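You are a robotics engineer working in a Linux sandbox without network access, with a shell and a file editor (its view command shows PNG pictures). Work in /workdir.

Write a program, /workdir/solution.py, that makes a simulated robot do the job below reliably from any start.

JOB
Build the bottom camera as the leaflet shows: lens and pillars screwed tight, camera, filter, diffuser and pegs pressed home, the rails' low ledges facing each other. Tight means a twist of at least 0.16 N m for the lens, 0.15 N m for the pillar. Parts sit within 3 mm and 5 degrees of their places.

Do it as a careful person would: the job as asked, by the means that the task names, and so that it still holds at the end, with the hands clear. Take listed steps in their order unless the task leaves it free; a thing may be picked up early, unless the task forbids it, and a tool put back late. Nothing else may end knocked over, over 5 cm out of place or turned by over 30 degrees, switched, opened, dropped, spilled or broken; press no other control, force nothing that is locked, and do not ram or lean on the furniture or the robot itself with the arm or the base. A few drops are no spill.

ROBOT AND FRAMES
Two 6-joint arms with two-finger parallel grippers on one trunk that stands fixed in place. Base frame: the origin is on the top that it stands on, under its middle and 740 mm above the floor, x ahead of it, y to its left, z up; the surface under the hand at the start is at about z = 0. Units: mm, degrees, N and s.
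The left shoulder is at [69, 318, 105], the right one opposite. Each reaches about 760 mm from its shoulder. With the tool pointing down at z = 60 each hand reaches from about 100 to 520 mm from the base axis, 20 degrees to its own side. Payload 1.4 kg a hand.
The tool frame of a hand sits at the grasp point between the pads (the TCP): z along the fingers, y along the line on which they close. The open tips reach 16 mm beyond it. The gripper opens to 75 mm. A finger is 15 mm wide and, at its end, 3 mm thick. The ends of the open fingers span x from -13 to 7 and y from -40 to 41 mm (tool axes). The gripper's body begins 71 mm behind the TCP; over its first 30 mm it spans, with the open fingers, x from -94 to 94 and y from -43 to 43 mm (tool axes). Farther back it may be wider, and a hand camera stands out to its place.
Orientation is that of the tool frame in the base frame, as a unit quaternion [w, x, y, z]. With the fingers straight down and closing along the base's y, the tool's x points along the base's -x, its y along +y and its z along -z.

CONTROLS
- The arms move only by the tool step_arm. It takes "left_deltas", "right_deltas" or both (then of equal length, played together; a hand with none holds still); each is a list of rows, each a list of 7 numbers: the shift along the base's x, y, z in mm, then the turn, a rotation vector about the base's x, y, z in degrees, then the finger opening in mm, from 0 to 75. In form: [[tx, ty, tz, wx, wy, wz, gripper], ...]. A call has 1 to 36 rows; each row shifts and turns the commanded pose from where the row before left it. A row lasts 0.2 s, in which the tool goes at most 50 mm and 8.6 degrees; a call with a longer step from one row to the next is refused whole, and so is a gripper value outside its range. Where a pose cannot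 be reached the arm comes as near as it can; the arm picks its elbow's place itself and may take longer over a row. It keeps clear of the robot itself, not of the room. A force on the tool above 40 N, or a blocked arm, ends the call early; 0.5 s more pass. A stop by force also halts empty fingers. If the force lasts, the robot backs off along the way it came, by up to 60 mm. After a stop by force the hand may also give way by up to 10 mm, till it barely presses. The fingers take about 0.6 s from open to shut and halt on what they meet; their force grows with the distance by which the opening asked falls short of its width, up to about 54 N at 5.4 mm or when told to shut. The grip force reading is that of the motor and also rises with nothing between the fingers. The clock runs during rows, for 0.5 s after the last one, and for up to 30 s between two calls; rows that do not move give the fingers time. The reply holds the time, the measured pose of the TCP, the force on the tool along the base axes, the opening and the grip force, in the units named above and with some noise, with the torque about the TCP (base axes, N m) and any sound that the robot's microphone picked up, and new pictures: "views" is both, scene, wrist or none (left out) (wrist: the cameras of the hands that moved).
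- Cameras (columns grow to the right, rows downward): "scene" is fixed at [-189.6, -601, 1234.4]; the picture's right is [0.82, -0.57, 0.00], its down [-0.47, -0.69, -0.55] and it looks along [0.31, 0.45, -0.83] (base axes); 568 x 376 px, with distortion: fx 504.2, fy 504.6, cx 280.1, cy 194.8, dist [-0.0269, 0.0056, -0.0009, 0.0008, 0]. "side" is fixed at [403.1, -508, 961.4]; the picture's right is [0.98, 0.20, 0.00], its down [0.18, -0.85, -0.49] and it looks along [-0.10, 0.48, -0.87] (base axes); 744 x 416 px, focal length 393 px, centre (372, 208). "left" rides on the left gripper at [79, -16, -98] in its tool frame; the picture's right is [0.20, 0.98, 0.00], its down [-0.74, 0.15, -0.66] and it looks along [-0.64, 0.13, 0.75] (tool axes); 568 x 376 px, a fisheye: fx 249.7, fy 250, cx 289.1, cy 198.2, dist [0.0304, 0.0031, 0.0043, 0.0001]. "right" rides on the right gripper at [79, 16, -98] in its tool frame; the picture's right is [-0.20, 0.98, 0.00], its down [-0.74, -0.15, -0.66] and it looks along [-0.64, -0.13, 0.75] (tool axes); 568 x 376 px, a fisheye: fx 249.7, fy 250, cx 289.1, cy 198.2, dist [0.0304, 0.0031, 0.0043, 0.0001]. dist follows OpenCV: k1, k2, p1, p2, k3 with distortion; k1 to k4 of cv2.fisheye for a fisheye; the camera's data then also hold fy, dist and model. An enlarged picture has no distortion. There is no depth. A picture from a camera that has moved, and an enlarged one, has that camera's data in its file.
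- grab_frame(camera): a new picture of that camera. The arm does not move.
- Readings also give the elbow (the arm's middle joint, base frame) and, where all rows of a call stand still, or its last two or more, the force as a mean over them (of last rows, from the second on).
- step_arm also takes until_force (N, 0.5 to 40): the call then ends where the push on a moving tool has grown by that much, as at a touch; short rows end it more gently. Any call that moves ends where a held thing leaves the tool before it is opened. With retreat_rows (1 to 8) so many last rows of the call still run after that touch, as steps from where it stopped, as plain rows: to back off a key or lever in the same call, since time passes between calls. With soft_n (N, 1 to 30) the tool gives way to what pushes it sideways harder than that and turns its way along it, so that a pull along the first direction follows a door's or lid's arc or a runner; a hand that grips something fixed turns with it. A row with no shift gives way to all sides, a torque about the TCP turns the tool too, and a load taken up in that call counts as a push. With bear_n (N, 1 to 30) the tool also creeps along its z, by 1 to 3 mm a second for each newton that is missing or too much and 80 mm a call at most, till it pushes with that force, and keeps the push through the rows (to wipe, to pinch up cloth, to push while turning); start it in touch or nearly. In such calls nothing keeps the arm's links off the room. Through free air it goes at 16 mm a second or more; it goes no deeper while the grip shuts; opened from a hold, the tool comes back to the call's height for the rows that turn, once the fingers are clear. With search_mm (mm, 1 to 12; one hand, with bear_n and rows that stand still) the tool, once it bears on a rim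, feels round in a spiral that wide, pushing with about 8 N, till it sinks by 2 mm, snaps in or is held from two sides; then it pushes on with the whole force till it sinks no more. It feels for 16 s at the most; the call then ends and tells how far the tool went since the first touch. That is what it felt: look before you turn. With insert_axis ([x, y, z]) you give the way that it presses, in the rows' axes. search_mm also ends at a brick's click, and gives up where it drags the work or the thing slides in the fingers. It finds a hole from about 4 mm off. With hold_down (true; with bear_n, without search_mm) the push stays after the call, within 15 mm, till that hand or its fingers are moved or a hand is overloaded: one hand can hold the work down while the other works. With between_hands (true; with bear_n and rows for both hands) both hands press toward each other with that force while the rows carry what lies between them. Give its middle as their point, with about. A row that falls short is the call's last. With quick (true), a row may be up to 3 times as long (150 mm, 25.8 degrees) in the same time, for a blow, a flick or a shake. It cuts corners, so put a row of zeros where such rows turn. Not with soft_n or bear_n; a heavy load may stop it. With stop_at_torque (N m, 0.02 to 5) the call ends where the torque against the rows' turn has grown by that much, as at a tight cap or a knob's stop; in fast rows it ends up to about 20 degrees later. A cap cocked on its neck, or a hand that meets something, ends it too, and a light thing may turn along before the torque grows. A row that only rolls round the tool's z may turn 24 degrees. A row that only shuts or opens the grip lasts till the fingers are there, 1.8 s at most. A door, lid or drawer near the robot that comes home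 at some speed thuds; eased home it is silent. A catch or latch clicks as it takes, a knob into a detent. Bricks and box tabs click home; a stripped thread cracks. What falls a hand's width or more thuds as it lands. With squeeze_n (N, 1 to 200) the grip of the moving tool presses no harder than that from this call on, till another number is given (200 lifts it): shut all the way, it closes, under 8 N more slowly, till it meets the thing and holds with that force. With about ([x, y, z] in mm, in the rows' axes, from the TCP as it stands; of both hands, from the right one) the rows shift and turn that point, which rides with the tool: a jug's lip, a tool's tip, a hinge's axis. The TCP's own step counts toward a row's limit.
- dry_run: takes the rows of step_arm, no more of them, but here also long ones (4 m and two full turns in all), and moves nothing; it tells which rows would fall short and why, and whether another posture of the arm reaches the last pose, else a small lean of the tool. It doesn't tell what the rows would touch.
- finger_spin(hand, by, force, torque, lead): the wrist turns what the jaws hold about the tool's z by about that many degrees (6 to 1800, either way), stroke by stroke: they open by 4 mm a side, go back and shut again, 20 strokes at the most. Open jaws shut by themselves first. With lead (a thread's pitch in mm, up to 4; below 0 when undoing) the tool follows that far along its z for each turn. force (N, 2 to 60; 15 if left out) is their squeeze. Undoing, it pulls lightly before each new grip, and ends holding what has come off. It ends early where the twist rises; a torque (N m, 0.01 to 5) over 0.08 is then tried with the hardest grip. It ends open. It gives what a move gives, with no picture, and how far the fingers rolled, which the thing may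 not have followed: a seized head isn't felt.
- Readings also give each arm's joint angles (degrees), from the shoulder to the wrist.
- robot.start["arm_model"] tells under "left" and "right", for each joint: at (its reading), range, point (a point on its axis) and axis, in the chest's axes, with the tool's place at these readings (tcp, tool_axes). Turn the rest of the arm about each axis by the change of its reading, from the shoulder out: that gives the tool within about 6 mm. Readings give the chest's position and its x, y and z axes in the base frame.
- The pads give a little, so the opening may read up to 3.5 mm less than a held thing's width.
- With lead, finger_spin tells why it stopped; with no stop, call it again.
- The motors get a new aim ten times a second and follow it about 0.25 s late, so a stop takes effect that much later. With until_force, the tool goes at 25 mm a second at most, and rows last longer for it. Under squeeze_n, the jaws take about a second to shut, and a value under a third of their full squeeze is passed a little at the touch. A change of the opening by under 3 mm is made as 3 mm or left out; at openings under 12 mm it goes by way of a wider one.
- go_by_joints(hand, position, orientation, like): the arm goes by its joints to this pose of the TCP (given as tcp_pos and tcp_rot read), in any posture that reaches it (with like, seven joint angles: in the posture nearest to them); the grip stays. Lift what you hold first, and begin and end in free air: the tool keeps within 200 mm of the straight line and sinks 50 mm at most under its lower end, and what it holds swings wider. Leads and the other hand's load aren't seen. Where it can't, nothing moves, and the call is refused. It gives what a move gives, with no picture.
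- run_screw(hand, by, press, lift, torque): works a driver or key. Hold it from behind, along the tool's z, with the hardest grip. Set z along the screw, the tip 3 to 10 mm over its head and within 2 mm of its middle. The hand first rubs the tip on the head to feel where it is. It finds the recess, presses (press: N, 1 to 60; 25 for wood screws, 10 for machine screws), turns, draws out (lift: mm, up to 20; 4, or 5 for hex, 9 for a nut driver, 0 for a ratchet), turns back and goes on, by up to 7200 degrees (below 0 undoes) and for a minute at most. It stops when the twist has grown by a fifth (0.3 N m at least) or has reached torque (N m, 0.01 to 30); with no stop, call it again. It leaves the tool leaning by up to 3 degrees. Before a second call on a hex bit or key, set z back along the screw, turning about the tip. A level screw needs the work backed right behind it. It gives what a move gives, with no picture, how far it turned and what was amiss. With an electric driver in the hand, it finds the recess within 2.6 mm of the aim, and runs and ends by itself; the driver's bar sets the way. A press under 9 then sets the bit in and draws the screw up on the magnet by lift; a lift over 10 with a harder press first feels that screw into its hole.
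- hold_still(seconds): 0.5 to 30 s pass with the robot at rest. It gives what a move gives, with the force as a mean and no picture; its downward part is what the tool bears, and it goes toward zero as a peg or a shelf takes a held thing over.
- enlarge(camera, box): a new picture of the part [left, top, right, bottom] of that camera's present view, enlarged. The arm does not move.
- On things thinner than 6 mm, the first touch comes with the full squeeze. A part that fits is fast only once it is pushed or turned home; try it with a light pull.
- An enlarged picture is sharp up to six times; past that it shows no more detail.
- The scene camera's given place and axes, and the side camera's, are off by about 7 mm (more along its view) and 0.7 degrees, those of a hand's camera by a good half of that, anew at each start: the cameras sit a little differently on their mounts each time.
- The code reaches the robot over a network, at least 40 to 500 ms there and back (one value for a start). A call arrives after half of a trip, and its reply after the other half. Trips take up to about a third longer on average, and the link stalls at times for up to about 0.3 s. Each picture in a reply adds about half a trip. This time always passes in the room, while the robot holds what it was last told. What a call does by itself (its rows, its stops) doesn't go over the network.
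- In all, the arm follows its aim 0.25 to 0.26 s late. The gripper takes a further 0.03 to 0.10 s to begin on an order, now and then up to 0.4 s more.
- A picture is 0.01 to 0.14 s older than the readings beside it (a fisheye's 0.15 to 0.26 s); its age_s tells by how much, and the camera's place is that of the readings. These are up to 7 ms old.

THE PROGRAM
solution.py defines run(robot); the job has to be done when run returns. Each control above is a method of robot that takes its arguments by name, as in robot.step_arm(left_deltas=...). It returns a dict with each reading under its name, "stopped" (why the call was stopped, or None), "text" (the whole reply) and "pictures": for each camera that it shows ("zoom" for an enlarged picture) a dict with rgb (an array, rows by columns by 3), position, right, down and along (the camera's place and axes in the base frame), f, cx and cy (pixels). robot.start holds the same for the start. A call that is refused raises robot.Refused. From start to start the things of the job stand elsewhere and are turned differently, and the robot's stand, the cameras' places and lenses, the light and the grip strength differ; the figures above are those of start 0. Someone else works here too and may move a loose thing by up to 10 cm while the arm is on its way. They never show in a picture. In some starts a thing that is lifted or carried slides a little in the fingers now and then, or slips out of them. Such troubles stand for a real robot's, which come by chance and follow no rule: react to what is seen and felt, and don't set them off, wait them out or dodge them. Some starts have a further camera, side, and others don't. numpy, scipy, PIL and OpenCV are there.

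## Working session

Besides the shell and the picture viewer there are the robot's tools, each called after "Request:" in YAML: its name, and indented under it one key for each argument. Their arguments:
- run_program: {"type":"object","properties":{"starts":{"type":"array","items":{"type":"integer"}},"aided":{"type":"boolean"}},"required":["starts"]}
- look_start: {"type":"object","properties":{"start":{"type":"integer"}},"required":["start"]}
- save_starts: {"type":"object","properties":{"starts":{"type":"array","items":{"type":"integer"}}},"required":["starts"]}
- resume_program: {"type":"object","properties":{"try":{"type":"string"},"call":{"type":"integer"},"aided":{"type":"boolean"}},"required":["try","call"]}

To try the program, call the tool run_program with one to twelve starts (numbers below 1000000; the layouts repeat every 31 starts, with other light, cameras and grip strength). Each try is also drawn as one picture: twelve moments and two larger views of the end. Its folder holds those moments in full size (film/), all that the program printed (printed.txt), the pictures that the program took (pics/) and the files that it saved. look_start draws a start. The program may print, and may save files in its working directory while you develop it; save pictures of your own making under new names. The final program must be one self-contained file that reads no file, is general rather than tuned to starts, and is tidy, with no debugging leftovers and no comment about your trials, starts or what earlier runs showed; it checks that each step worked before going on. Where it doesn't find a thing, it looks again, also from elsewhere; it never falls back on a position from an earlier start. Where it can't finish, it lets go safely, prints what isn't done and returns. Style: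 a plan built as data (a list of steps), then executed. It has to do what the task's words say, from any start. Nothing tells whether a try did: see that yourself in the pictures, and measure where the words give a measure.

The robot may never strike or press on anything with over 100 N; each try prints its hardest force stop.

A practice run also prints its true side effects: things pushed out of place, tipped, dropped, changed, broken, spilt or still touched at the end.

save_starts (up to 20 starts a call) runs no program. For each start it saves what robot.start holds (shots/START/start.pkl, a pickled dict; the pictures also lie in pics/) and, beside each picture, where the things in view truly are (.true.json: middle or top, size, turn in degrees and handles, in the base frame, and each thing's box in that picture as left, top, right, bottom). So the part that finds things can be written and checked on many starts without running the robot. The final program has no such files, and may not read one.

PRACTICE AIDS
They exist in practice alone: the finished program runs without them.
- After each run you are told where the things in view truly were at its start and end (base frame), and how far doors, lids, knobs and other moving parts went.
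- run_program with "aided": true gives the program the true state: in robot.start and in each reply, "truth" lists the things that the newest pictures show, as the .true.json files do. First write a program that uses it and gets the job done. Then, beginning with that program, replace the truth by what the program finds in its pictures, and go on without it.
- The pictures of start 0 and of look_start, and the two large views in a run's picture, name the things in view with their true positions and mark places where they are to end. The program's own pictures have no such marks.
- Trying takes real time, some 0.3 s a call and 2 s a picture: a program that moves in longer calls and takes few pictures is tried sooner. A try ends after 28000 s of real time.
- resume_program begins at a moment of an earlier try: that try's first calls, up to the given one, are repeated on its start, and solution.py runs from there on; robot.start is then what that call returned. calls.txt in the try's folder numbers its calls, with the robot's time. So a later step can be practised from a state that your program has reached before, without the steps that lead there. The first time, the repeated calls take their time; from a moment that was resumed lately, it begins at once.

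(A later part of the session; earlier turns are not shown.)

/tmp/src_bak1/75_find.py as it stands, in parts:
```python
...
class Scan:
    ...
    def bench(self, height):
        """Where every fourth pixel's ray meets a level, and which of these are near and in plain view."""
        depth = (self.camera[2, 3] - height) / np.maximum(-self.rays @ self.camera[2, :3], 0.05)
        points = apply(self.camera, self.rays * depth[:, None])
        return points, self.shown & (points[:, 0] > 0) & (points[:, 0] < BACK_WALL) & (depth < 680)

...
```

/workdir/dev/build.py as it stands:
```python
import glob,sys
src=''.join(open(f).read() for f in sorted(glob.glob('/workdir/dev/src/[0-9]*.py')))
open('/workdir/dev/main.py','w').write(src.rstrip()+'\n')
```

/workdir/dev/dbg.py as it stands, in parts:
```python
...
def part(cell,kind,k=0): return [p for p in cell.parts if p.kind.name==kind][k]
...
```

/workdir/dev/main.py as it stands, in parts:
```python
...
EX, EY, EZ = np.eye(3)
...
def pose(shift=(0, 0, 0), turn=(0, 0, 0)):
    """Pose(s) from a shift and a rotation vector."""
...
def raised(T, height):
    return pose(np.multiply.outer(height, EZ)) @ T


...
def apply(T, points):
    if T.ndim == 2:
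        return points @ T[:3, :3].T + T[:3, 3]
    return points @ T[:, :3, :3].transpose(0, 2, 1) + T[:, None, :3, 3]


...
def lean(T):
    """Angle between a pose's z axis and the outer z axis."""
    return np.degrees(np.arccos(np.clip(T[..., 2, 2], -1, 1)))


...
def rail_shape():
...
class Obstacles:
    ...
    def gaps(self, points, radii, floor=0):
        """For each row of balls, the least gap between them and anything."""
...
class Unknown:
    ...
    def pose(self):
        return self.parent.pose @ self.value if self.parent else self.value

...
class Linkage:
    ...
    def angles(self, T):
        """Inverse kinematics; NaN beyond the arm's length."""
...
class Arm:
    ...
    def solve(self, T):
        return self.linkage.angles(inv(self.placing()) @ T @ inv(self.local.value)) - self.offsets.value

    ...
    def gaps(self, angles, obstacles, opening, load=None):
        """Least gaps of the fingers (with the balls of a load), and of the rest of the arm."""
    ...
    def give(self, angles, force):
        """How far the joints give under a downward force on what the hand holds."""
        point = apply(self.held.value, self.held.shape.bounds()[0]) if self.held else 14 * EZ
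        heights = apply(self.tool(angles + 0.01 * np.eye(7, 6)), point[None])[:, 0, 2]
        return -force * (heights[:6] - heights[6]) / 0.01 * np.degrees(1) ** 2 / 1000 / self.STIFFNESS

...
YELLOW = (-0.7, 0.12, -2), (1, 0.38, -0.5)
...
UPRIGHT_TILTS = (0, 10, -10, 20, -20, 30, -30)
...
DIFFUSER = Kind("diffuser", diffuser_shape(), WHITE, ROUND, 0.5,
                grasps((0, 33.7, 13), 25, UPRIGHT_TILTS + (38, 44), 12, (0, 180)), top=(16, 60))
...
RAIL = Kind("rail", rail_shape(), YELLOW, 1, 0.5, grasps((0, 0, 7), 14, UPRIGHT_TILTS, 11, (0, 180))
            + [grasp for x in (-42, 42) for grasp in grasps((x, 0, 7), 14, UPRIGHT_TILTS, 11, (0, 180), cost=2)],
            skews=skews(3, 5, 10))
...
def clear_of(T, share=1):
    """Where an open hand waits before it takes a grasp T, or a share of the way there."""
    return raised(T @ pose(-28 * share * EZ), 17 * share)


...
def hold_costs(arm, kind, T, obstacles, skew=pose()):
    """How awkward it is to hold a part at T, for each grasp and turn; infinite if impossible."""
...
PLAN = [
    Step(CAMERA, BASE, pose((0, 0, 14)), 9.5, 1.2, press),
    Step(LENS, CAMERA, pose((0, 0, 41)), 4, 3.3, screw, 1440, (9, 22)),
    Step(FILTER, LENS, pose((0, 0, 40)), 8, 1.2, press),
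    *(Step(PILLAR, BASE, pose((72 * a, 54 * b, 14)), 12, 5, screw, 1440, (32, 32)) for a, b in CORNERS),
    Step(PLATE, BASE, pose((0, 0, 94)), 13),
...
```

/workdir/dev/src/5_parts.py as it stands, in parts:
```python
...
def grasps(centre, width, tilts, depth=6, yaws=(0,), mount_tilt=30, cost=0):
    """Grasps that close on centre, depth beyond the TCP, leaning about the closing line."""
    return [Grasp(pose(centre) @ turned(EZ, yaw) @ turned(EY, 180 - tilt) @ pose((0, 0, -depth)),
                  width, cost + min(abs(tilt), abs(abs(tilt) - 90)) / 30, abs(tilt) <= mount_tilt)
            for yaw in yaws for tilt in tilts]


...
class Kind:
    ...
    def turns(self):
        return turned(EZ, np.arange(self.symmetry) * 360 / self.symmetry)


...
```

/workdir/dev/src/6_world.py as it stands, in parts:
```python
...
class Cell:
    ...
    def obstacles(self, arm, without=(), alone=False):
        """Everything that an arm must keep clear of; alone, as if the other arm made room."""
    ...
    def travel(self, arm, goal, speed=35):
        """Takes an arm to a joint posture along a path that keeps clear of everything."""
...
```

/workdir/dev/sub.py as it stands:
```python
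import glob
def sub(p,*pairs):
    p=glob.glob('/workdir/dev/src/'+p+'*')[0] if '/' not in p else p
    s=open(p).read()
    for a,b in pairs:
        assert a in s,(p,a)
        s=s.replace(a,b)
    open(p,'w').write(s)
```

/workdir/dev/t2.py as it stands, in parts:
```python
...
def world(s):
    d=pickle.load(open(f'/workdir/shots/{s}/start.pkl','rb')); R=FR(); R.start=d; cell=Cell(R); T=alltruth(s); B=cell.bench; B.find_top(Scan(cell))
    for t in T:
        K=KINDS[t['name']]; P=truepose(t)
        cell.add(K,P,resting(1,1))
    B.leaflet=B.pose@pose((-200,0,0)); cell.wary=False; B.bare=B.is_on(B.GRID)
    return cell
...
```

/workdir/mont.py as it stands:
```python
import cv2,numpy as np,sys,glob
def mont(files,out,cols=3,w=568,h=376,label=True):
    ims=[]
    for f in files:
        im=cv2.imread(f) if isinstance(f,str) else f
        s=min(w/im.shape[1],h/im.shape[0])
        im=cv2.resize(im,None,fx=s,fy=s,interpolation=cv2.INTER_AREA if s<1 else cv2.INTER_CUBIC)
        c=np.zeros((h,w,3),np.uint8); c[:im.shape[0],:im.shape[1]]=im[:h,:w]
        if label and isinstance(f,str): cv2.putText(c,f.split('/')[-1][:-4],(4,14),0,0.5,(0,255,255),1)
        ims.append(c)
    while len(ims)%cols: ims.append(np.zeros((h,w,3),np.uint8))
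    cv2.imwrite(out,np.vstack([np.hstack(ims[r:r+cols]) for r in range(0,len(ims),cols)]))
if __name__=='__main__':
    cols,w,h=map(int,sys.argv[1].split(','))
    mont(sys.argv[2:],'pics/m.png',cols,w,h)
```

```bash
cd /workdir/dev; cat > e1.py <<'E'
from sub import sub
sub('70_route',('slack = arm.linkage.slack(angles).min(0)','slack = arm.linkage.slack(angles[[0, 3]]).min(0)'),
('''    if not np.isfinite(costs.min()):''','''    if not np.isfinite(costs.min()):'''))
sub('8_hand',('cell.travel(arm, arm.solve(clear_of(part.pose @ tool)))','cell.travel(arm, arm.linkage.within(arm.solve(clear_of(part.pose @ tool))))'))
sub('4_arm',('''    def slack(self, angles):''','''    def within(self, angles):
        return angles.clip(self.low + 1.5, self.high - 1.5)

    def slack(self, angles):'''),('''            end = posture + self.lead + self.sag + self.give(posture, push)
            end = end.clip(self.linkage.low + 1.5, self.linkage.high - 1.5)
''','''            end = self.linkage.within(posture + self.lead + self.sag + self.give(posture, push))
'''),('self.angles.clip(self.linkage.low + 2, self.linkage.high - 2)','self.linkage.within(self.angles)'))
sub('5_parts',('''RAIL = Kind("rail", rail_shape(), YELLOW, 1, 0.5, grasps((0, 0, 7), 14, UPRIGHT_TILTS, 11, (0, 180))
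            + [grasp for x in (-42, 42) for grasp in grasps((x, 0, 7), 14, UPRIGHT_TILTS, 11, (0, 180), cost=2)],
            skews=skews(3, 5, 10))''','''RAIL = Kind("rail", rail_shape(), YELLOW, 1, 0.5,
            [grasp for x in (0, -42, 42) for z, tilts in ((7, UPRIGHT_TILTS), (9, (38,)))
             for grasp in grasps((x, 0, z), 14, tilts, 11, (0, 180), mount_tilt=40, cost=abs(x) / 25)],
            skews=skews(3, 5, 10))'''))
E
python e1.py; python build.py; cat > t3.py <<'E'
from t2 import *
for s in range(16):
  cell=world(s); b=part(cell,'base'); o=[]
  for st in PLAN[-2:]:
    T=b.pose@pose(94*EZ)@st.place; best=[]
    for a in cell.arms:
      ob=cell.obstacles(a,cell.parts,alone=True)
      for k in st.leeway:
        c=hold_costs(a,RAIL,T,ob,k)[:,0]; i=c.argmin(); g=RAIL.grasps[i]; best.append((round(float(c[i]),1),a.side,round(lean(k)),round(180-lean(g.tool)),round(apply(g.tool,11*EZ)[0]),round(float(a.linkage.slack(a.solve(raised(T@k@g.tool,15)))))))
    o.append(min(best))
  print(s,o)
for s in (8,11):
  cell=world(s); cell.bench.leaflet=pose((2000,0,0))
  for p in cell.parts:
    if p.kind.grasps:
      c=min(hold_costs(a,p.kind,p.pose,cell.obstacles(a,[p],alone=True),k).min() for a in cell.arms for k in p.kind.skews)
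      if c>3: print(s,p.kind.name,p.middle,c)
E
python t3.py
```

```text
0 [(1.9, 'left', 0, 30, 0, 15), (1.5, 'right', 0, 38, 0, 29)]
1 [(1.0, 'right', 0, 30, 0, 26), (1.0, 'right', 0, 30, 0, 28)]
2 [(4.2, 'left', 5, 10, 0, 6), (5.4, 'left', 10, 0, 0, 8)]
3 [(1.3, 'right', 0, 30, 0, 17), (1.7, 'right', 0, 38, 0, 19)]
4 [(4.1, 'right', 5, 10, 0, 6), (4.2, 'right', 5, 10, 0, 6)]
5 [(1.1, 'left', 0, 30, 0, 20), (1.5, 'left', 0, 38, 0, 23)]
6 [(2.8, 'right', 0, 20, 0, 5), (3.3, 'right', 0, 30, 0, 6)]
7 [(1.3, 'left', 0, 30, 0, 20), (1.2, 'left', 0, 30, 0, 24)]
8 [(2.0, 'right', 0, 30, 0, 14), (1.4, 'left', 0, 38, 0, 26)]
9 [(1.1, 'right', 0, 30, 0, 18), (1.2, 'right', 0, 30, 0, 18)]
10 [(5.1, 'right', 10, 0, 0, 10), (5.4, 'right', 10, 0, 0, 8)]
11 [(1.2, 'right', 0, 30, 0, 23), (1.0, 'right', 0, 20, 0, 16)]
12 [(3.8, 'right', 0, 30, -42, 13), (3.5, 'left', 0, 38, 42, 18)]
13 [(2.9, 'left', 0, 38, -42, 28), (3.0, 'left', 0, 38, 42, 25)]
14 [(1.8, 'right', 0, 38, 0, 19), (1.3, 'right', 0, 30, 0, 18)]
15 [(1.7, 'left', 0, 30, 0, 15), (1.3, 'left', 0, 30, 0, 18)]
8 pillar [608. 142.  13.] 3.699327793502991
11 lens [   6. -165.   17.] 3.366435501494486
11 pillar [279. 152.  13.] 8.305478108723957
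11 diffuser [ 714. -250.    8.] inf/workdir/dev/main.py:1023: RuntimeWarning: invalid value encountered in cast
  cells = np.round((points[..., :2] - self.GRID[0, 0, :2]) / 5).astype(int)
```

```bash
cd /workdir/dev; sed -i 's|cells = np.round((points\[..., :2\] - self.GRID\[0, 0, :2\]) / 5)|cells = np.round((np.nan_to_num(points[..., :2]) - self.GRID[0, 0, :2]) / 5)|' src/6_world.py; python build.py; cat > t3.py <<'E'
from t2 import *
cell=world(11); cell.bench.leaflet=pose((2000,0,0)); p=part(cell,'diffuser'); a=cell.arms[1]; ob=cell.obstacles(a,[p],alone=True)
for t in (30,34,38,41,44,47,50):
 for g in grasps((0,33.7,13),25,(t,),12,(0,180)):
  tools=p.pose@DIFFUSER.turns@g.tool; Q=a.solve(np.array([tools,clear_of(tools,.35),clear_of(tools),raised(tools,25)])); sl=a.linkage.slack(Q); i=sl[[0,3]].min(0).argmax()
  print(t,sl[:,i],a.gaps(Q[:3,i],ob,38),Q[0,i])
E
python t3.py
```

```text
30 [-99. -99. -99. -99.] (array([nan, nan, nan]), array([nan, nan, nan])) [  8.9     nan    nan    nan -29.99  88.73]
30 [-99. -99. -99. -99.] (array([nan, nan, nan]), array([nan, nan, nan])) [   0.45     nan     nan     nan   29.54 -100.99]
34 [-99. -99. -99. -99.] (array([nan, nan, nan]), array([nan, nan, nan])) [  9.91    nan    nan    nan -34.    89.9 ]
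34 [-99. -99. -99. -99.] (array([nan, nan, nan]), array([nan, nan, nan])) [  -0.53     nan     nan     nan   33.35 -102.64]
38 [-99. -99. -99. -99.] (array([nan, nan, nan]), array([nan, nan, nan])) [ 10.9     nan    nan    nan -37.99  91.15]
38 [-99. -99. -99. -99.] (array([nan, nan, nan]), array([nan, nan, nan])) [  -1.49     nan     nan     nan   37.11 -104.46]
41 [-99. -99. -99. -99.] (array([nan, nan, nan]), array([nan, nan, nan])) [ 11.63    nan    nan    nan -40.98  92.16]
41 [-99. -99. -99. -99.] (array([nan, nan, nan]), array([nan, nan, nan])) [  -2.18     nan     nan     nan   39.89 -105.96]
44 [ 6.09  8.68 12.09 -1.54] (array([ 7.24, 20.24, 30.  ]), array([18.94, 30.  , 30.  ])) [  4.27  26.76 -26.09  41.41  14.23 -15.23]
44 [ 6.02  9.04 13.1  -1.53] (array([ 7.24, 20.24, 30.  ]), array([18.94, 30.  , 30.  ])) [  2.51  26.56 -26.02  43.22  -5.21   5.42]
47 [15.99 18.29 21.57 11.05] (array([ 7.11, 19.75, 30.  ]), array([11.29, 23.92, 30.  ])) [  3.97  31.02 -35.99  49.99  15.21 -14.69]
47 [16.25 18.88 22.69 11.42] (array([ 7.11, 19.75, 30.  ]), array([11.29, 23.92, 30.  ])) [  2.62  30.97 -36.25  52.03  -5.56   5.21]
50 [23.57 25.82 29.17 19.74] (array([ 7.  , 19.25, 30.  ]), array([ 3.58, 15.83, 30.  ])) [  3.67  34.03 -43.57  57.52  16.18 -14.09]
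50 [24.03 26.57 30.4  20.29] (array([ 7.  , 19.25, 30.  ]), array([ 3.58, 15.83, 30.  ])) [  2.73  34.07 -44.03  59.71  -5.91   4.99]
```

Request:
run_program:
  starts: [1,4,11,13]
  aided: true

```text
start 1: the program ran to its end; ended at 290 s after 113 calls; force stops 0; side effects: none; picture: runs/030_start1/film.png
truly, at the start (base frame, mm): camera base middle [191.0, 133.0, 13.0], turned -100.0 degrees; carrier plate middle [159.0, -113.0, 20.0], turned 72.0 degrees; ring light middle [350.0, -291.0, 14.0], turned -2.0 degrees; board rail middle [435.0, 189.0, 8.0], turned -99.0 degrees; board rail middle [400.0, 46.0, 8.0], turned -159.0 degrees; camera middle [338.0, 316.0, 23.0], turned 104.0 degrees; lens middle [505.0, 600.0, 17.0], turned 18.0 degrees; lens filter middle [527.0, 505.0, 6.0], turned -95.0 degrees; pillar middle [286.0, 461.0, 13.0], turned -162.0 degrees; pillar middle [230.0, 325.0, 13.0], turned 75.0 degrees; pillar middle [343.0, 225.0, 13.0], turned -67.0 degrees; pillar middle [87.0, 479.0, 13.0], turned 165.0 degrees; diffuser ring middle [564.0, -165.0, 8.0], turned -128.0 degrees; brass peg middle [440.0, 521.0, 40.0], turned -100.0 degrees; brass peg middle [432.0, 472.0, 40.0], turned -100.0 degrees; brass peg middle [424.0, 422.0, 40.0], turned -100.0 degrees
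truly, at the end (base frame, mm): camera base middle [191.0, 133.0, 13.0], turned -100.0 degrees; carrier plate middle [159.0, -113.0, 20.0], turned 72.0 degrees; ring light middle [350.0, -291.0, 14.0], turned -2.0 degrees; board rail middle [435.0, 189.0, 8.0], turned -99.0 degrees; board rail middle [400.0, 46.0, 8.0], turned -159.0 degrees; camera middle [338.0, 316.0, 23.0], turned 104.0 degrees; lens middle [505.0, 600.0, 17.0], turned 18.0 degrees; lens filter middle [527.0, 505.0, 6.0], turned -95.0 degrees; pillar middle [286.0, 461.0, 13.0], turned -162.0 degrees; pillar middle [230.0, 325.0, 13.0], turned 75.0 degrees; pillar middle [343.0, 225.0, 13.0], turned -67.0 degrees; pillar middle [87.0, 479.0, 13.0], turned 165.0 degrees; diffuser ring middle [564.0, -165.0, 8.0], turned -128.0 degrees; brass peg middle [440.0, 521.0, 40.0], turned -100.0 degrees; brass peg middle [432.0, 472.0, 40.0], turned -100.0 degrees; brass peg middle [424.0, 422.0, 40.0], turned -100.0 degrees

start 4: the program ran to its end; ended at 299 s after 120 calls; force stops 0; side effects: none; picture: runs/030_start4/film.png
truly, at the start (base frame, mm): camera base middle [364.0, -287.0, 13.0], turned 80.0 degrees; carrier plate middle [359.0, -493.0, 22.0], turned -174.0 degrees; ring light middle [78.0, -494.0, 14.0], turned -111.0 degrees; board rail middle [478.0, -172.0, 8.0], turned -89.0 degrees; board rail middle [473.0, -360.0, 8.0], turned -90.0 degrees; camera middle [301.0, -100.0, 23.0], turned 52.0 degrees; lens middle [568.0, 83.0, 17.0], turned -40.0 degrees; pillar middle [458.0, 243.0, 13.0], turned 93.0 degrees; pillar middle [106.0, -33.0, 13.0], turned -88.0 degrees; pillar middle [381.0, 142.0, 13.0], turned -56.0 degrees; pillar middle [121.0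, 125.0, 13.0], turned -99.0 degrees; diffuser ring middle [127.0, -677.0, 8.0], turned 61.0 degrees; brass peg middle [386.0, 17.0, 40.0], turned -92.0 degrees; brass peg middle [384.0, -33.0, 40.0], turned -92.0 degrees; brass peg middle [383.0, -83.0, 40.0], turned -92.0 degrees; brass peg middle [381.0, -133.0, 40.0], turned -92.0 degrees
truly, at the end (base frame, mm): camera base middle [364.0, -287.0, 13.0], turned 80.0 degrees; carrier plate middle [359.0, -493.0, 22.0], turned -174.0 degrees; ring light middle [78.0, -494.0, 14.0], turned -111.0 degrees; board rail middle [478.0, -172.0, 8.0], turned -89.0 degrees; board rail middle [473.0, -360.0, 8.0], turned -90.0 degrees; camera middle [301.0, -100.0, 23.0], turned 52.0 degrees; lens middle [568.0, 83.0, 17.0], turned -40.0 degrees; lens filter middle [249.0, 26.0, 6.0], turned -148.0 degrees; pillar middle [458.0, 243.0, 13.0], turned 93.0 degrees; pillar middle [106.0, -33.0, 13.0], turned -88.0 degrees; pillar middle [381.0, 142.0, 13.0], turned -56.0 degrees; pillar middle [121.0, 125.0, 13.0], turned -99.0 degrees; diffuser ring middle [127.0, -677.0, 8.0], turned 61.0 degrees; brass peg middle [386.0, 17.0, 40.0], turned -92.0 degrees; brass peg middle [384.0, -33.0, 40.0], turned -92.0 degrees; brass peg middle [383.0, -83.0, 40.0], turned -92.0 degrees

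start 11: the program ran to its end; ended at 319 s after 112 calls; force stops 0; side effects: none; picture: runs/030_start11/film.png
truly, at the start (base frame, mm): camera base middle [400.0, -208.0, 13.0], turned -130.0 degrees; carrier plate middle [409.0, -508.0, 15.0], turned 35.0 degrees; ring light middle [676.0, -484.0, 14.0], turned -143.0 degrees; board rail middle [290.0, -358.0, 8.0], turned 145.0 degrees; board rail middle [518.0, -105.0, 8.0], turned -52.0 degrees; camera middle [336.0, -47.0, 23.0], turned -32.0 degrees; lens middle [6.0, -165.0, 17.0], turned 89.0 degrees; lens filter middle [184.0, -58.0, 6.0], turned -126.0 degrees; pillar middle [201.0, -116.0, 13.0], turned -134.0 degrees; pillar middle [102.0, 75.0, 13.0], turned 96.0 degrees; pillar middle [279.0, 152.0, 13.0], turned -151.0 degrees; pillar middle [256.0, 212.0, 13.0], turned 76.0 degrees; diffuser ring middle [714.0, -250.0, 8.0], turned -80.0 degrees; brass peg middle [165.0, 172.0, 40.0], turned -45.0 degrees; brass peg middle [200.0, 136.0, 40.0], turned -45.0 degrees; brass peg middle [235.0, 101.0, 40.0], turned -45.0 degrees
truly, at the end (base frame, mm): camera base middle [400.0, -208.0, 13.0], turned -130.0 degrees; carrier plate middle [409.0, -508.0, 15.0], turned 35.0 degrees; ring light middle [676.0, -484.0, 14.0], turned -143.0 degrees; board rail middle [290.0, -358.0, 8.0], turned 145.0 degrees; board rail middle [518.0, -105.0, 8.0], turned -52.0 degrees; camera middle [336.0, -47.0, 23.0], turned -32.0 degrees; lens middle [6.0, -165.0, 17.0], turned 89.0 degrees; lens filter middle [184.0, -58.0, 6.0], turned -126.0 degrees; pillar middle [201.0, -116.0, 13.0], turned -134.0 degrees; pillar middle [102.0, 75.0, 13.0], turned 96.0 degrees; pillar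 middle [279.0, 152.0, 13.0], turned -151.0 degrees; pillar middle [256.0, 212.0, 13.0], turned 76.0 degrees; diffuser ring middle [714.0, -250.0, 8.0], turned -80.0 degrees; brass peg middle [165.0, 172.0, 40.0], turned -45.0 degrees; brass peg middle [200.0, 136.0, 40.0], turned -45.0 degrees; brass peg middle [235.0, 101.0, 40.0], turned -45.0 degrees

start 13: the program ran to its end; ended at 365 s after 149 calls; force stops 0; side effects: none; picture: runs/030_start13/film.png
truly, at the start (base frame, mm): camera base middle [258.0, -215.0, 13.0], turned -63.0 degrees; carrier plate middle [132.0, -494.0, 17.0], turned 146.0 degrees; ring light middle [545.0, -564.0, 14.0], turned -89.0 degrees; board rail middle [411.0, -361.0, 8.0], turned 173.0 degrees; board rail middle [480.0, -155.0, 8.0], turned -92.0 degrees; camera middle [344.0, 251.0, 23.0], turned -26.0 degrees; lens middle [104.0, -4.0, 17.0], turned 163.0 degrees; lens filter middle [374.0, -46.0, 6.0], turned 172.0 degrees; pillar middle [422.0, -130.0, 13.0], turned -128.0 degrees; pillar middle [566.0, 42.0, 13.0], turned 133.0 degrees; pillar middle [376.0, 56.0, 13.0], turned -104.0 degrees; pillar middle [272.0, -31.0, 13.0], turned 13.0 degrees; diffuser ring middle [304.0, -680.0, 8.0], turned -171.0 degrees; brass peg middle [449.0, 115.0, 40.0], turned -88.0 degrees; brass peg middle [450.0, 65.0, 40.0], turned -88.0 degrees; brass peg middle [452.0, 15.0, 40.0], turned -88.0 degrees
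truly, at the end (base frame, mm): camera base middle [258.0, -215.0, 13.0], turned -63.0 degrees; carrier plate middle [132.0, -494.0, 17.0], turned 146.0 degrees; ring light middle [545.0, -564.0, 14.0], turned -89.0 degrees; board rail middle [411.0, -361.0, 8.0], turned 173.0 degrees; board rail middle [480.0, -155.0, 8.0], turned -92.0 degrees; camera middle [344.0, 251.0, 23.0], turned -26.0 degrees; lens middle [104.0, -4.0, 17.0], turned 163.0 degrees; lens filter middle [374.0, -46.0, 6.0], turned 172.0 degrees; pillar middle [422.0, -130.0, 13.0], turned -128.0 degrees; pillar middle [566.0, 42.0, 13.0], turned 133.0 degrees; pillar middle [376.0, 56.0, 13.0], turned -104.0 degrees; pillar middle [272.0, -31.0, 13.0], turned 13.0 degrees; diffuser ring middle [304.0, -680.0, 8.0], turned -171.0 degrees; brass peg middle [449.0, 115.0, 40.0], turned -88.0 degrees; brass peg middle [450.0, 65.0, 40.0], turned -88.0 degrees; brass peg middle [452.0, 15.0, 40.0], turned -88.0 degrees
```

```bash
cd /workdir; for s in 1 4 11 13; do echo == $s; grep -E "CONFIRM|STOCK|BENCH|RENEW|TEXT|FINI" runs/030_start$s/log.txt | sed 's/  */ /g; s/CONFIRM//' | cut -c1-330; tail -3 runs/030_start$s/printed.txt; done
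```

```text
== 1
[72 212]  plate [ 164.97 -112.28 16.55] 0.59 [0.83]
[75 219]  peg holder [433.14 455.86 6.75] 0.76 [0.88]
[78 225]  ring light [ 355.98 -294.94 14.01] 0.56 [0.76]
[80 229]  diffuser [ 572.45 -158.83 10.12] 0.69 [0.57]
[83 238]  rail [400.84 40.82 6.81] 0.67 [0.81 0.37]
[85 241]  rail [441.6 191.05 6.81] 0.6 [0.94 0.6 ]
[87 244]  camera [341.71 325.77 21.7 ] 0.43 [0.68]
[89 247]  filter [525.95 519.72 5.85] 0.45 [0.88]
[91 250]  lens [527.29 610.29 17. ] 0.56 [0.63 0.32]
[93 254]  pillar [348.9 221.92 13. ] 0.63 [0.72 0.54]
[95 257]  pillar [229.05 325.31 13. ] 0.61 [0.7 0.76]
[97 260]  pillar [229.05 325.31 13. ] 0.61 [0.61 0.63]
[98 265] RENEW [-0.71 -0.95 0.44 -0.13 0.99 -2.02]
[101 267]  pillar [229.05 325.31 13. ] 0.61 [0.67 0.67]
[103 270]  pillar [297.49 472.01 13.01] 0.56 [0.64 0.63]
[105 274]  pillar [297.49 472.01 13.01] 0.56 [0.53 0.59]
[107 278]  pillar [297.49 472.01 13.01] 0.56 [0.66 0.61]
[109 281]  pillar [ 99.28 482.75 13. ] 0.46 [0.7 0.72]
[111 287]  pillar [ 99.28 482.75 13. ] 0.46 [0.75 0.68]
[113 290]  pillar [ 99.28 482.75 13. ] 0.46 [0.66 0.55]
[113 290] BENCH [777.67 128.64 0. 0. 0. -2.2 ] leaflet [-241.35 75.21 0. 0. 0. 1.29]
[113 290] STOCK base 3; plate 4; peg holder [433. 454. 7.]; peg 42; peg 9; peg 8; peg 9; ring light 8; diffuser 7; rail 6 y0; rail 8 y1; camera 7; filter 9; lens 11; pillar 4; pillar 3; pillar 18; pillar 4
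[113 290] FINISHED cpu 102
== 4
[87 225]  plate [ 350.12 -507.98 15.47] 0.62 [0.77]
[89 228]  peg holder [387.48 -66.15 6.74] 0.88 [0.87]
[91 234]  ring light [ 78.86 -499.51 13.99] 0.67 [0.77]
[93 236]  diffuser [ 117.68 -689.63 10.13] 0.69 [0.53]
[95 240]  diffuser [ 117.68 -689.63 10.13] 0.69 [0.57]
[97 245]  rail [ 482.83 -180.92 6.81] 0.6 [0.93 0.67]
[99 248]  rail [ 472.35 -372.16 6.8 ] 0.62 [0.97 0.45]
[101 251]  camera [ 295.03 -110.3 21.69] 0.67 [0.69]
[104 260]  filter [254.01 15.75 5.85] 0.51 [0.86]
[106 264]  lens [587.41 71.94 17. ] 0.61 [0.64 0.37]
[108 267]  pillar [383.52 147.68 13. ] 0.65 [0.67 0.61]
[110 270]  pillar [383.52 147.68 13. ] 0.65 [0.79 0.65]
[112 273]  pillar [472.11 229.42 13. ] 0.65 [0.61 0.58]
[114 276]  pillar [472.11 229.42 13. ] 0.65 [0.76 0.66]
[117 288]  pillar [114.79 -25.14 13. ] 0.65 [0.22 0.68]
[120 299]  pillar [128.26 120.99 13. ] 0.53 [0.8 0.68]
[120 299] BENCH [ 737.74 -240.7 0. 0. 0. -0.47] leaflet [-219.43 -59.81 0. 0. 0. -0.08]
[120 299] STOCK base 11; plate 15; peg holder [388. -65. 7.]; peg 8; peg 8; peg 9; peg 9; ring light 10; diffuser 13; rail 13 y-1; rail 15 y-1; camera 7; filter [252. 18. 6.]; lens 13; pillar 10; pillar 10; pillar 3; pillar 7
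[120 299] FINISHED cpu 98
== 11
[52 147] RENEW [-279.06 -8.46 47.95 -154.58 -42.58 114.3 ]
[70 212] RENEW [-168.22 35.13 0.18 -41.26 -58.54 105.33]
[75 227]  plate [ 412.73 -505.18 12.59] 0.63 [0.79]
[79 240]  peg holder [209.68 125.76 6.75] 0.72 [0.84]
[82 252]  ring light [ 671.51 -474.67 14. ] 0.51 [0.79]
[84 255]  diffuser [ 720.1 -242.65 10.11] 0.69 [0.55]
[86 260]  diffuser [ 720.1 -242.65 10.11] 0.69 [0.56]
[88 264]  rail [ 291.68 -359.14 6.81] 0.73 [0.94 0.65]
[90 267]  rail [ 529.36 -112.63 6.81] 0.47 [0.94 0.58]
[92 270]  camera [327.22 -45.87 21.69] 0.67 [0.69]
[94 272]  filter [177.79 -54.61 5.85] 0.43 [0.83]
[96 279]  lens [ 1.95 -168.54 17. ] 0.54 [0.47 0.8 ]
[98 281]  pillar [ 203.44 -110.41 13. ] 0.53 [0.75 0.71]
[100 285]  pillar [ 203.44 -110.41 13. ] 0.53 [0.75 0.65]
[104 304]  pillar [93.01 69.93 13. ] 0.47 [0.74 0.29]
[106 308]  pillar [238.4 219.79 13. ] 0.45 [0.61 0.48]
[108 310]  pillar [268.98 147.72 13. ] 0.39 [0.7 0.76]
[110 315]  pillar [268.98 147.72 13. ] 0.39 [0.69 0.63]
[112 318]  pillar [268.98 147.72 13. ] 0.39 [0.43 0.66]
[112 318] BENCH [583.32 173.83 0. 0. 0. 45.42] leaflet [-186.6 -55.23 0. 0. 0. -4.78]
[112 318] STOCK base 5; plate 2; peg holder [215. 124. 7.]; peg 45; peg 6; peg 6; peg 5; ring light 8; diffuser 4; rail 2 y1; rail 6 y1; camera 7; filter 4; lens 5; pillar 5; pillar 8; pillar 8; pillar 9
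[112 318] FINISHED cpu 71
== 13
[90 247]  peg holder [457.16 34.84 6.75] 0.86 [0.86]
[93 256]  ring light [ 541.24 -560.52 14. ] 0.51 [0.73]
[95 259]  diffuser [ 310.07 -686.69 10.12] 0.73 [0.55]
[97 262]  diffuser [ 310.07 -686.69 10.12] 0.73 [0.59]
[99 265]  rail [ 410.28 -360.45 6.81] 0.6 [0.72 0.57]
[101 268]  rail [ 479.88 -166.31 6.8 ] 0.59 [0.81 0.62]
[104 277]  camera [331.66 258.34 21.69] 0.61 [0.67]
[107 285]  filter [374.25 -44.55 5.85] 0.48 [0.96]
[109 288]  lens [94.67 -3.12 16.99] 0.55 [0.64 0.47]
[111 291]  pillar [273.17 -35.34 12.99] 0.59 [0.41 0.24]
[113 295]  pillar [273.17 -35.34 12.99] 0.59 [0.64 0.43]
[115 297]  pillar [ 421.37 -119.89 12.99] 0.5 [0.83 0.32]
[118 307]  pillar [372.63 80.28 13. ] 0.49 [0.25 0.26]
[120 310]  pillar [575.31 41.89 13. ] 0.45 [0.58 0.78]
[122 313]  pillar [379.06 58.86 12.99] 0.4 [0.73 0.63]
[149 364]  plate [ 132.88 -501.8 15.17] 0.62 [0.74]
[149 364] BENCH [ 748.56 -246.88 0. 0. 0. 0.38] leaflet [-216.33 24.41 0. 0. 0. -5.22]
[149 364] STOCK base 2; peg holder [451. 39. 7.]; peg 2; peg 1; peg 1; peg 51; ring light 5; diffuser 6; rail 1 y-0; rail 0 y1; camera 2; filter 3; lens 6; pillar 5; pillar 1; pillar 10; pillar 4; plate 7
[149 364] FINISHED cpu 107
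```

```bash
cd /workdir; grep -E "^(4[89]|5[0-4]|6[89]|7[0-2]) " runs/030_start11/texts.txt | cut -c1-330; python mont.py 5,340,340 runs/030_start1/ov/{0072,0080,0087,0091,0095,0097,0101,0103,0105,0107,0109,0111,0113,0085,0075}.jpg
```

```text
48 step_arm {'left_deltas': (36, [195.1, -553.2, 110.5, 65.6, 49.7, -147.7])} [] ('l', [26.5, -18.1, 0.0, 88.7, 47.0, 47.1, 89.5], [0.0, 0.8, 1.4], [-0.02, -0.12, -0.03], 40.0)
49 step_arm {'left_deltas': (7, [-54.3, 14.7, -113.4, 19.6, 34.6, -2.6])} [] ('l', [30.1, -14.7, 0.0, 95.8, 76.1, 48.1, 90.1], [-0.4, 0.2, 1.8], [-0.11, -0.1, -0.04], 40.0)
50 grab_frame {'camera': 'left'} []
51 step_arm {'left_deltas': (36, [-9.1, 405.4, 172.7, -0.3, -40.8, 141.1])} [] ('l', [-34.1, -39.8, 0.0, 71.6, 50.1, 77.5, 66.0], [0.2, 0.3, 2.5], [0.01, -0.1, -0.07], 40.0)
52 step_arm {'left_deltas': (18, [-186.8, 140.1, -290.2, -37.1, 40.6, 29.1])} [] ('l', [-0.7, -41.0, 0.0, 59.7, 86.2, 132.7, 65.8], [1.3, 0.3, 0.8], [0.04, -0.02, -0.02], 40.0)
53 go_by_joints {'hand': 'left', 'position': [-235.61784310769212, 339.72392567552725, 393.80094775072206], 'orientation': [-0.111050142349148, -0.43215899613641684, 0.7735307063626096, 0.45006301142924493]} [] ('l', [170.7, -11.9, 0.0, 65.3, 86.7, 46.7, -112.5], [-0.9, -0.9, 1.9], [0.04, -0.04, 0.01], 40.0)
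54 step_arm {'left_deltas': (36, [591.6, 16.5, -147.8, 17.8, 9.5, 255.9])} [] ('l', [112.1, -13.2, 0.0, 75.8, 79.1, 55.3, -90.6], [-2.8, 1.8, 3.1], [-0.13, -0.07, -0.01], 39.9)
68 step_arm {'left_deltas': (36, [-14.2, -458.4, 285.5, 24.3, -16.3, -255.4])} [] ('l', [104.5, -36.1, 0.0, 85.4, 86.4, 56.3, -80.8], [-1.9, -0.8, -2.2], [-0.03, -0.03, 0.11], 40.0)
69 step_arm {'left_deltas': (36, [6.1, 437.5, -171.5, -50.5, 9.6, 231.8])} [] ('l', [90.9, -37.3, 0.0, 86.7, 88.5, 50.4, -83.4], [2.2, -0.1, 2.8], [0.05, -0.08, 0.01], 40.0)
70 step_arm {'left_deltas': (6, [10.9, 23.5, -121.9, -23.2, 9.8, -3.3])} [] ('l', [68.1, -55.1, 0.0, 113.6, 87.6, 31.4, -105.5], [-0.4, 0.1, 2.4], [0.1, -0.02, 0.09], 40.0)
71 go_by_joints {'hand': 'left', 'position': [-12.771164223634827, 159.52574036742226, 280.76188904188416], 'orientation': [0.3975423432199137, 0.8387513462598513, -0.10026367675961806, -0.35833428473584555]} [] ('l', [67.2, -55.5, 0.0, 113.5, 89.2, 30.4, -107.9], [-0.2, 0.9, -1.2], [0.06, 0.03, -0.05], 40.0)
72 step_arm {'left_deltas': (36, [43.9, 433.9, -101.2, 6.1, 26.8, 267.0])} [] ('l', [-95.8, -20.6, 0.0, 114.7, 47.9, 88.1, -3.6], [-0.1, -1.4, 0.2], [-0.12, -0.08, -0.05], 40.0)
```

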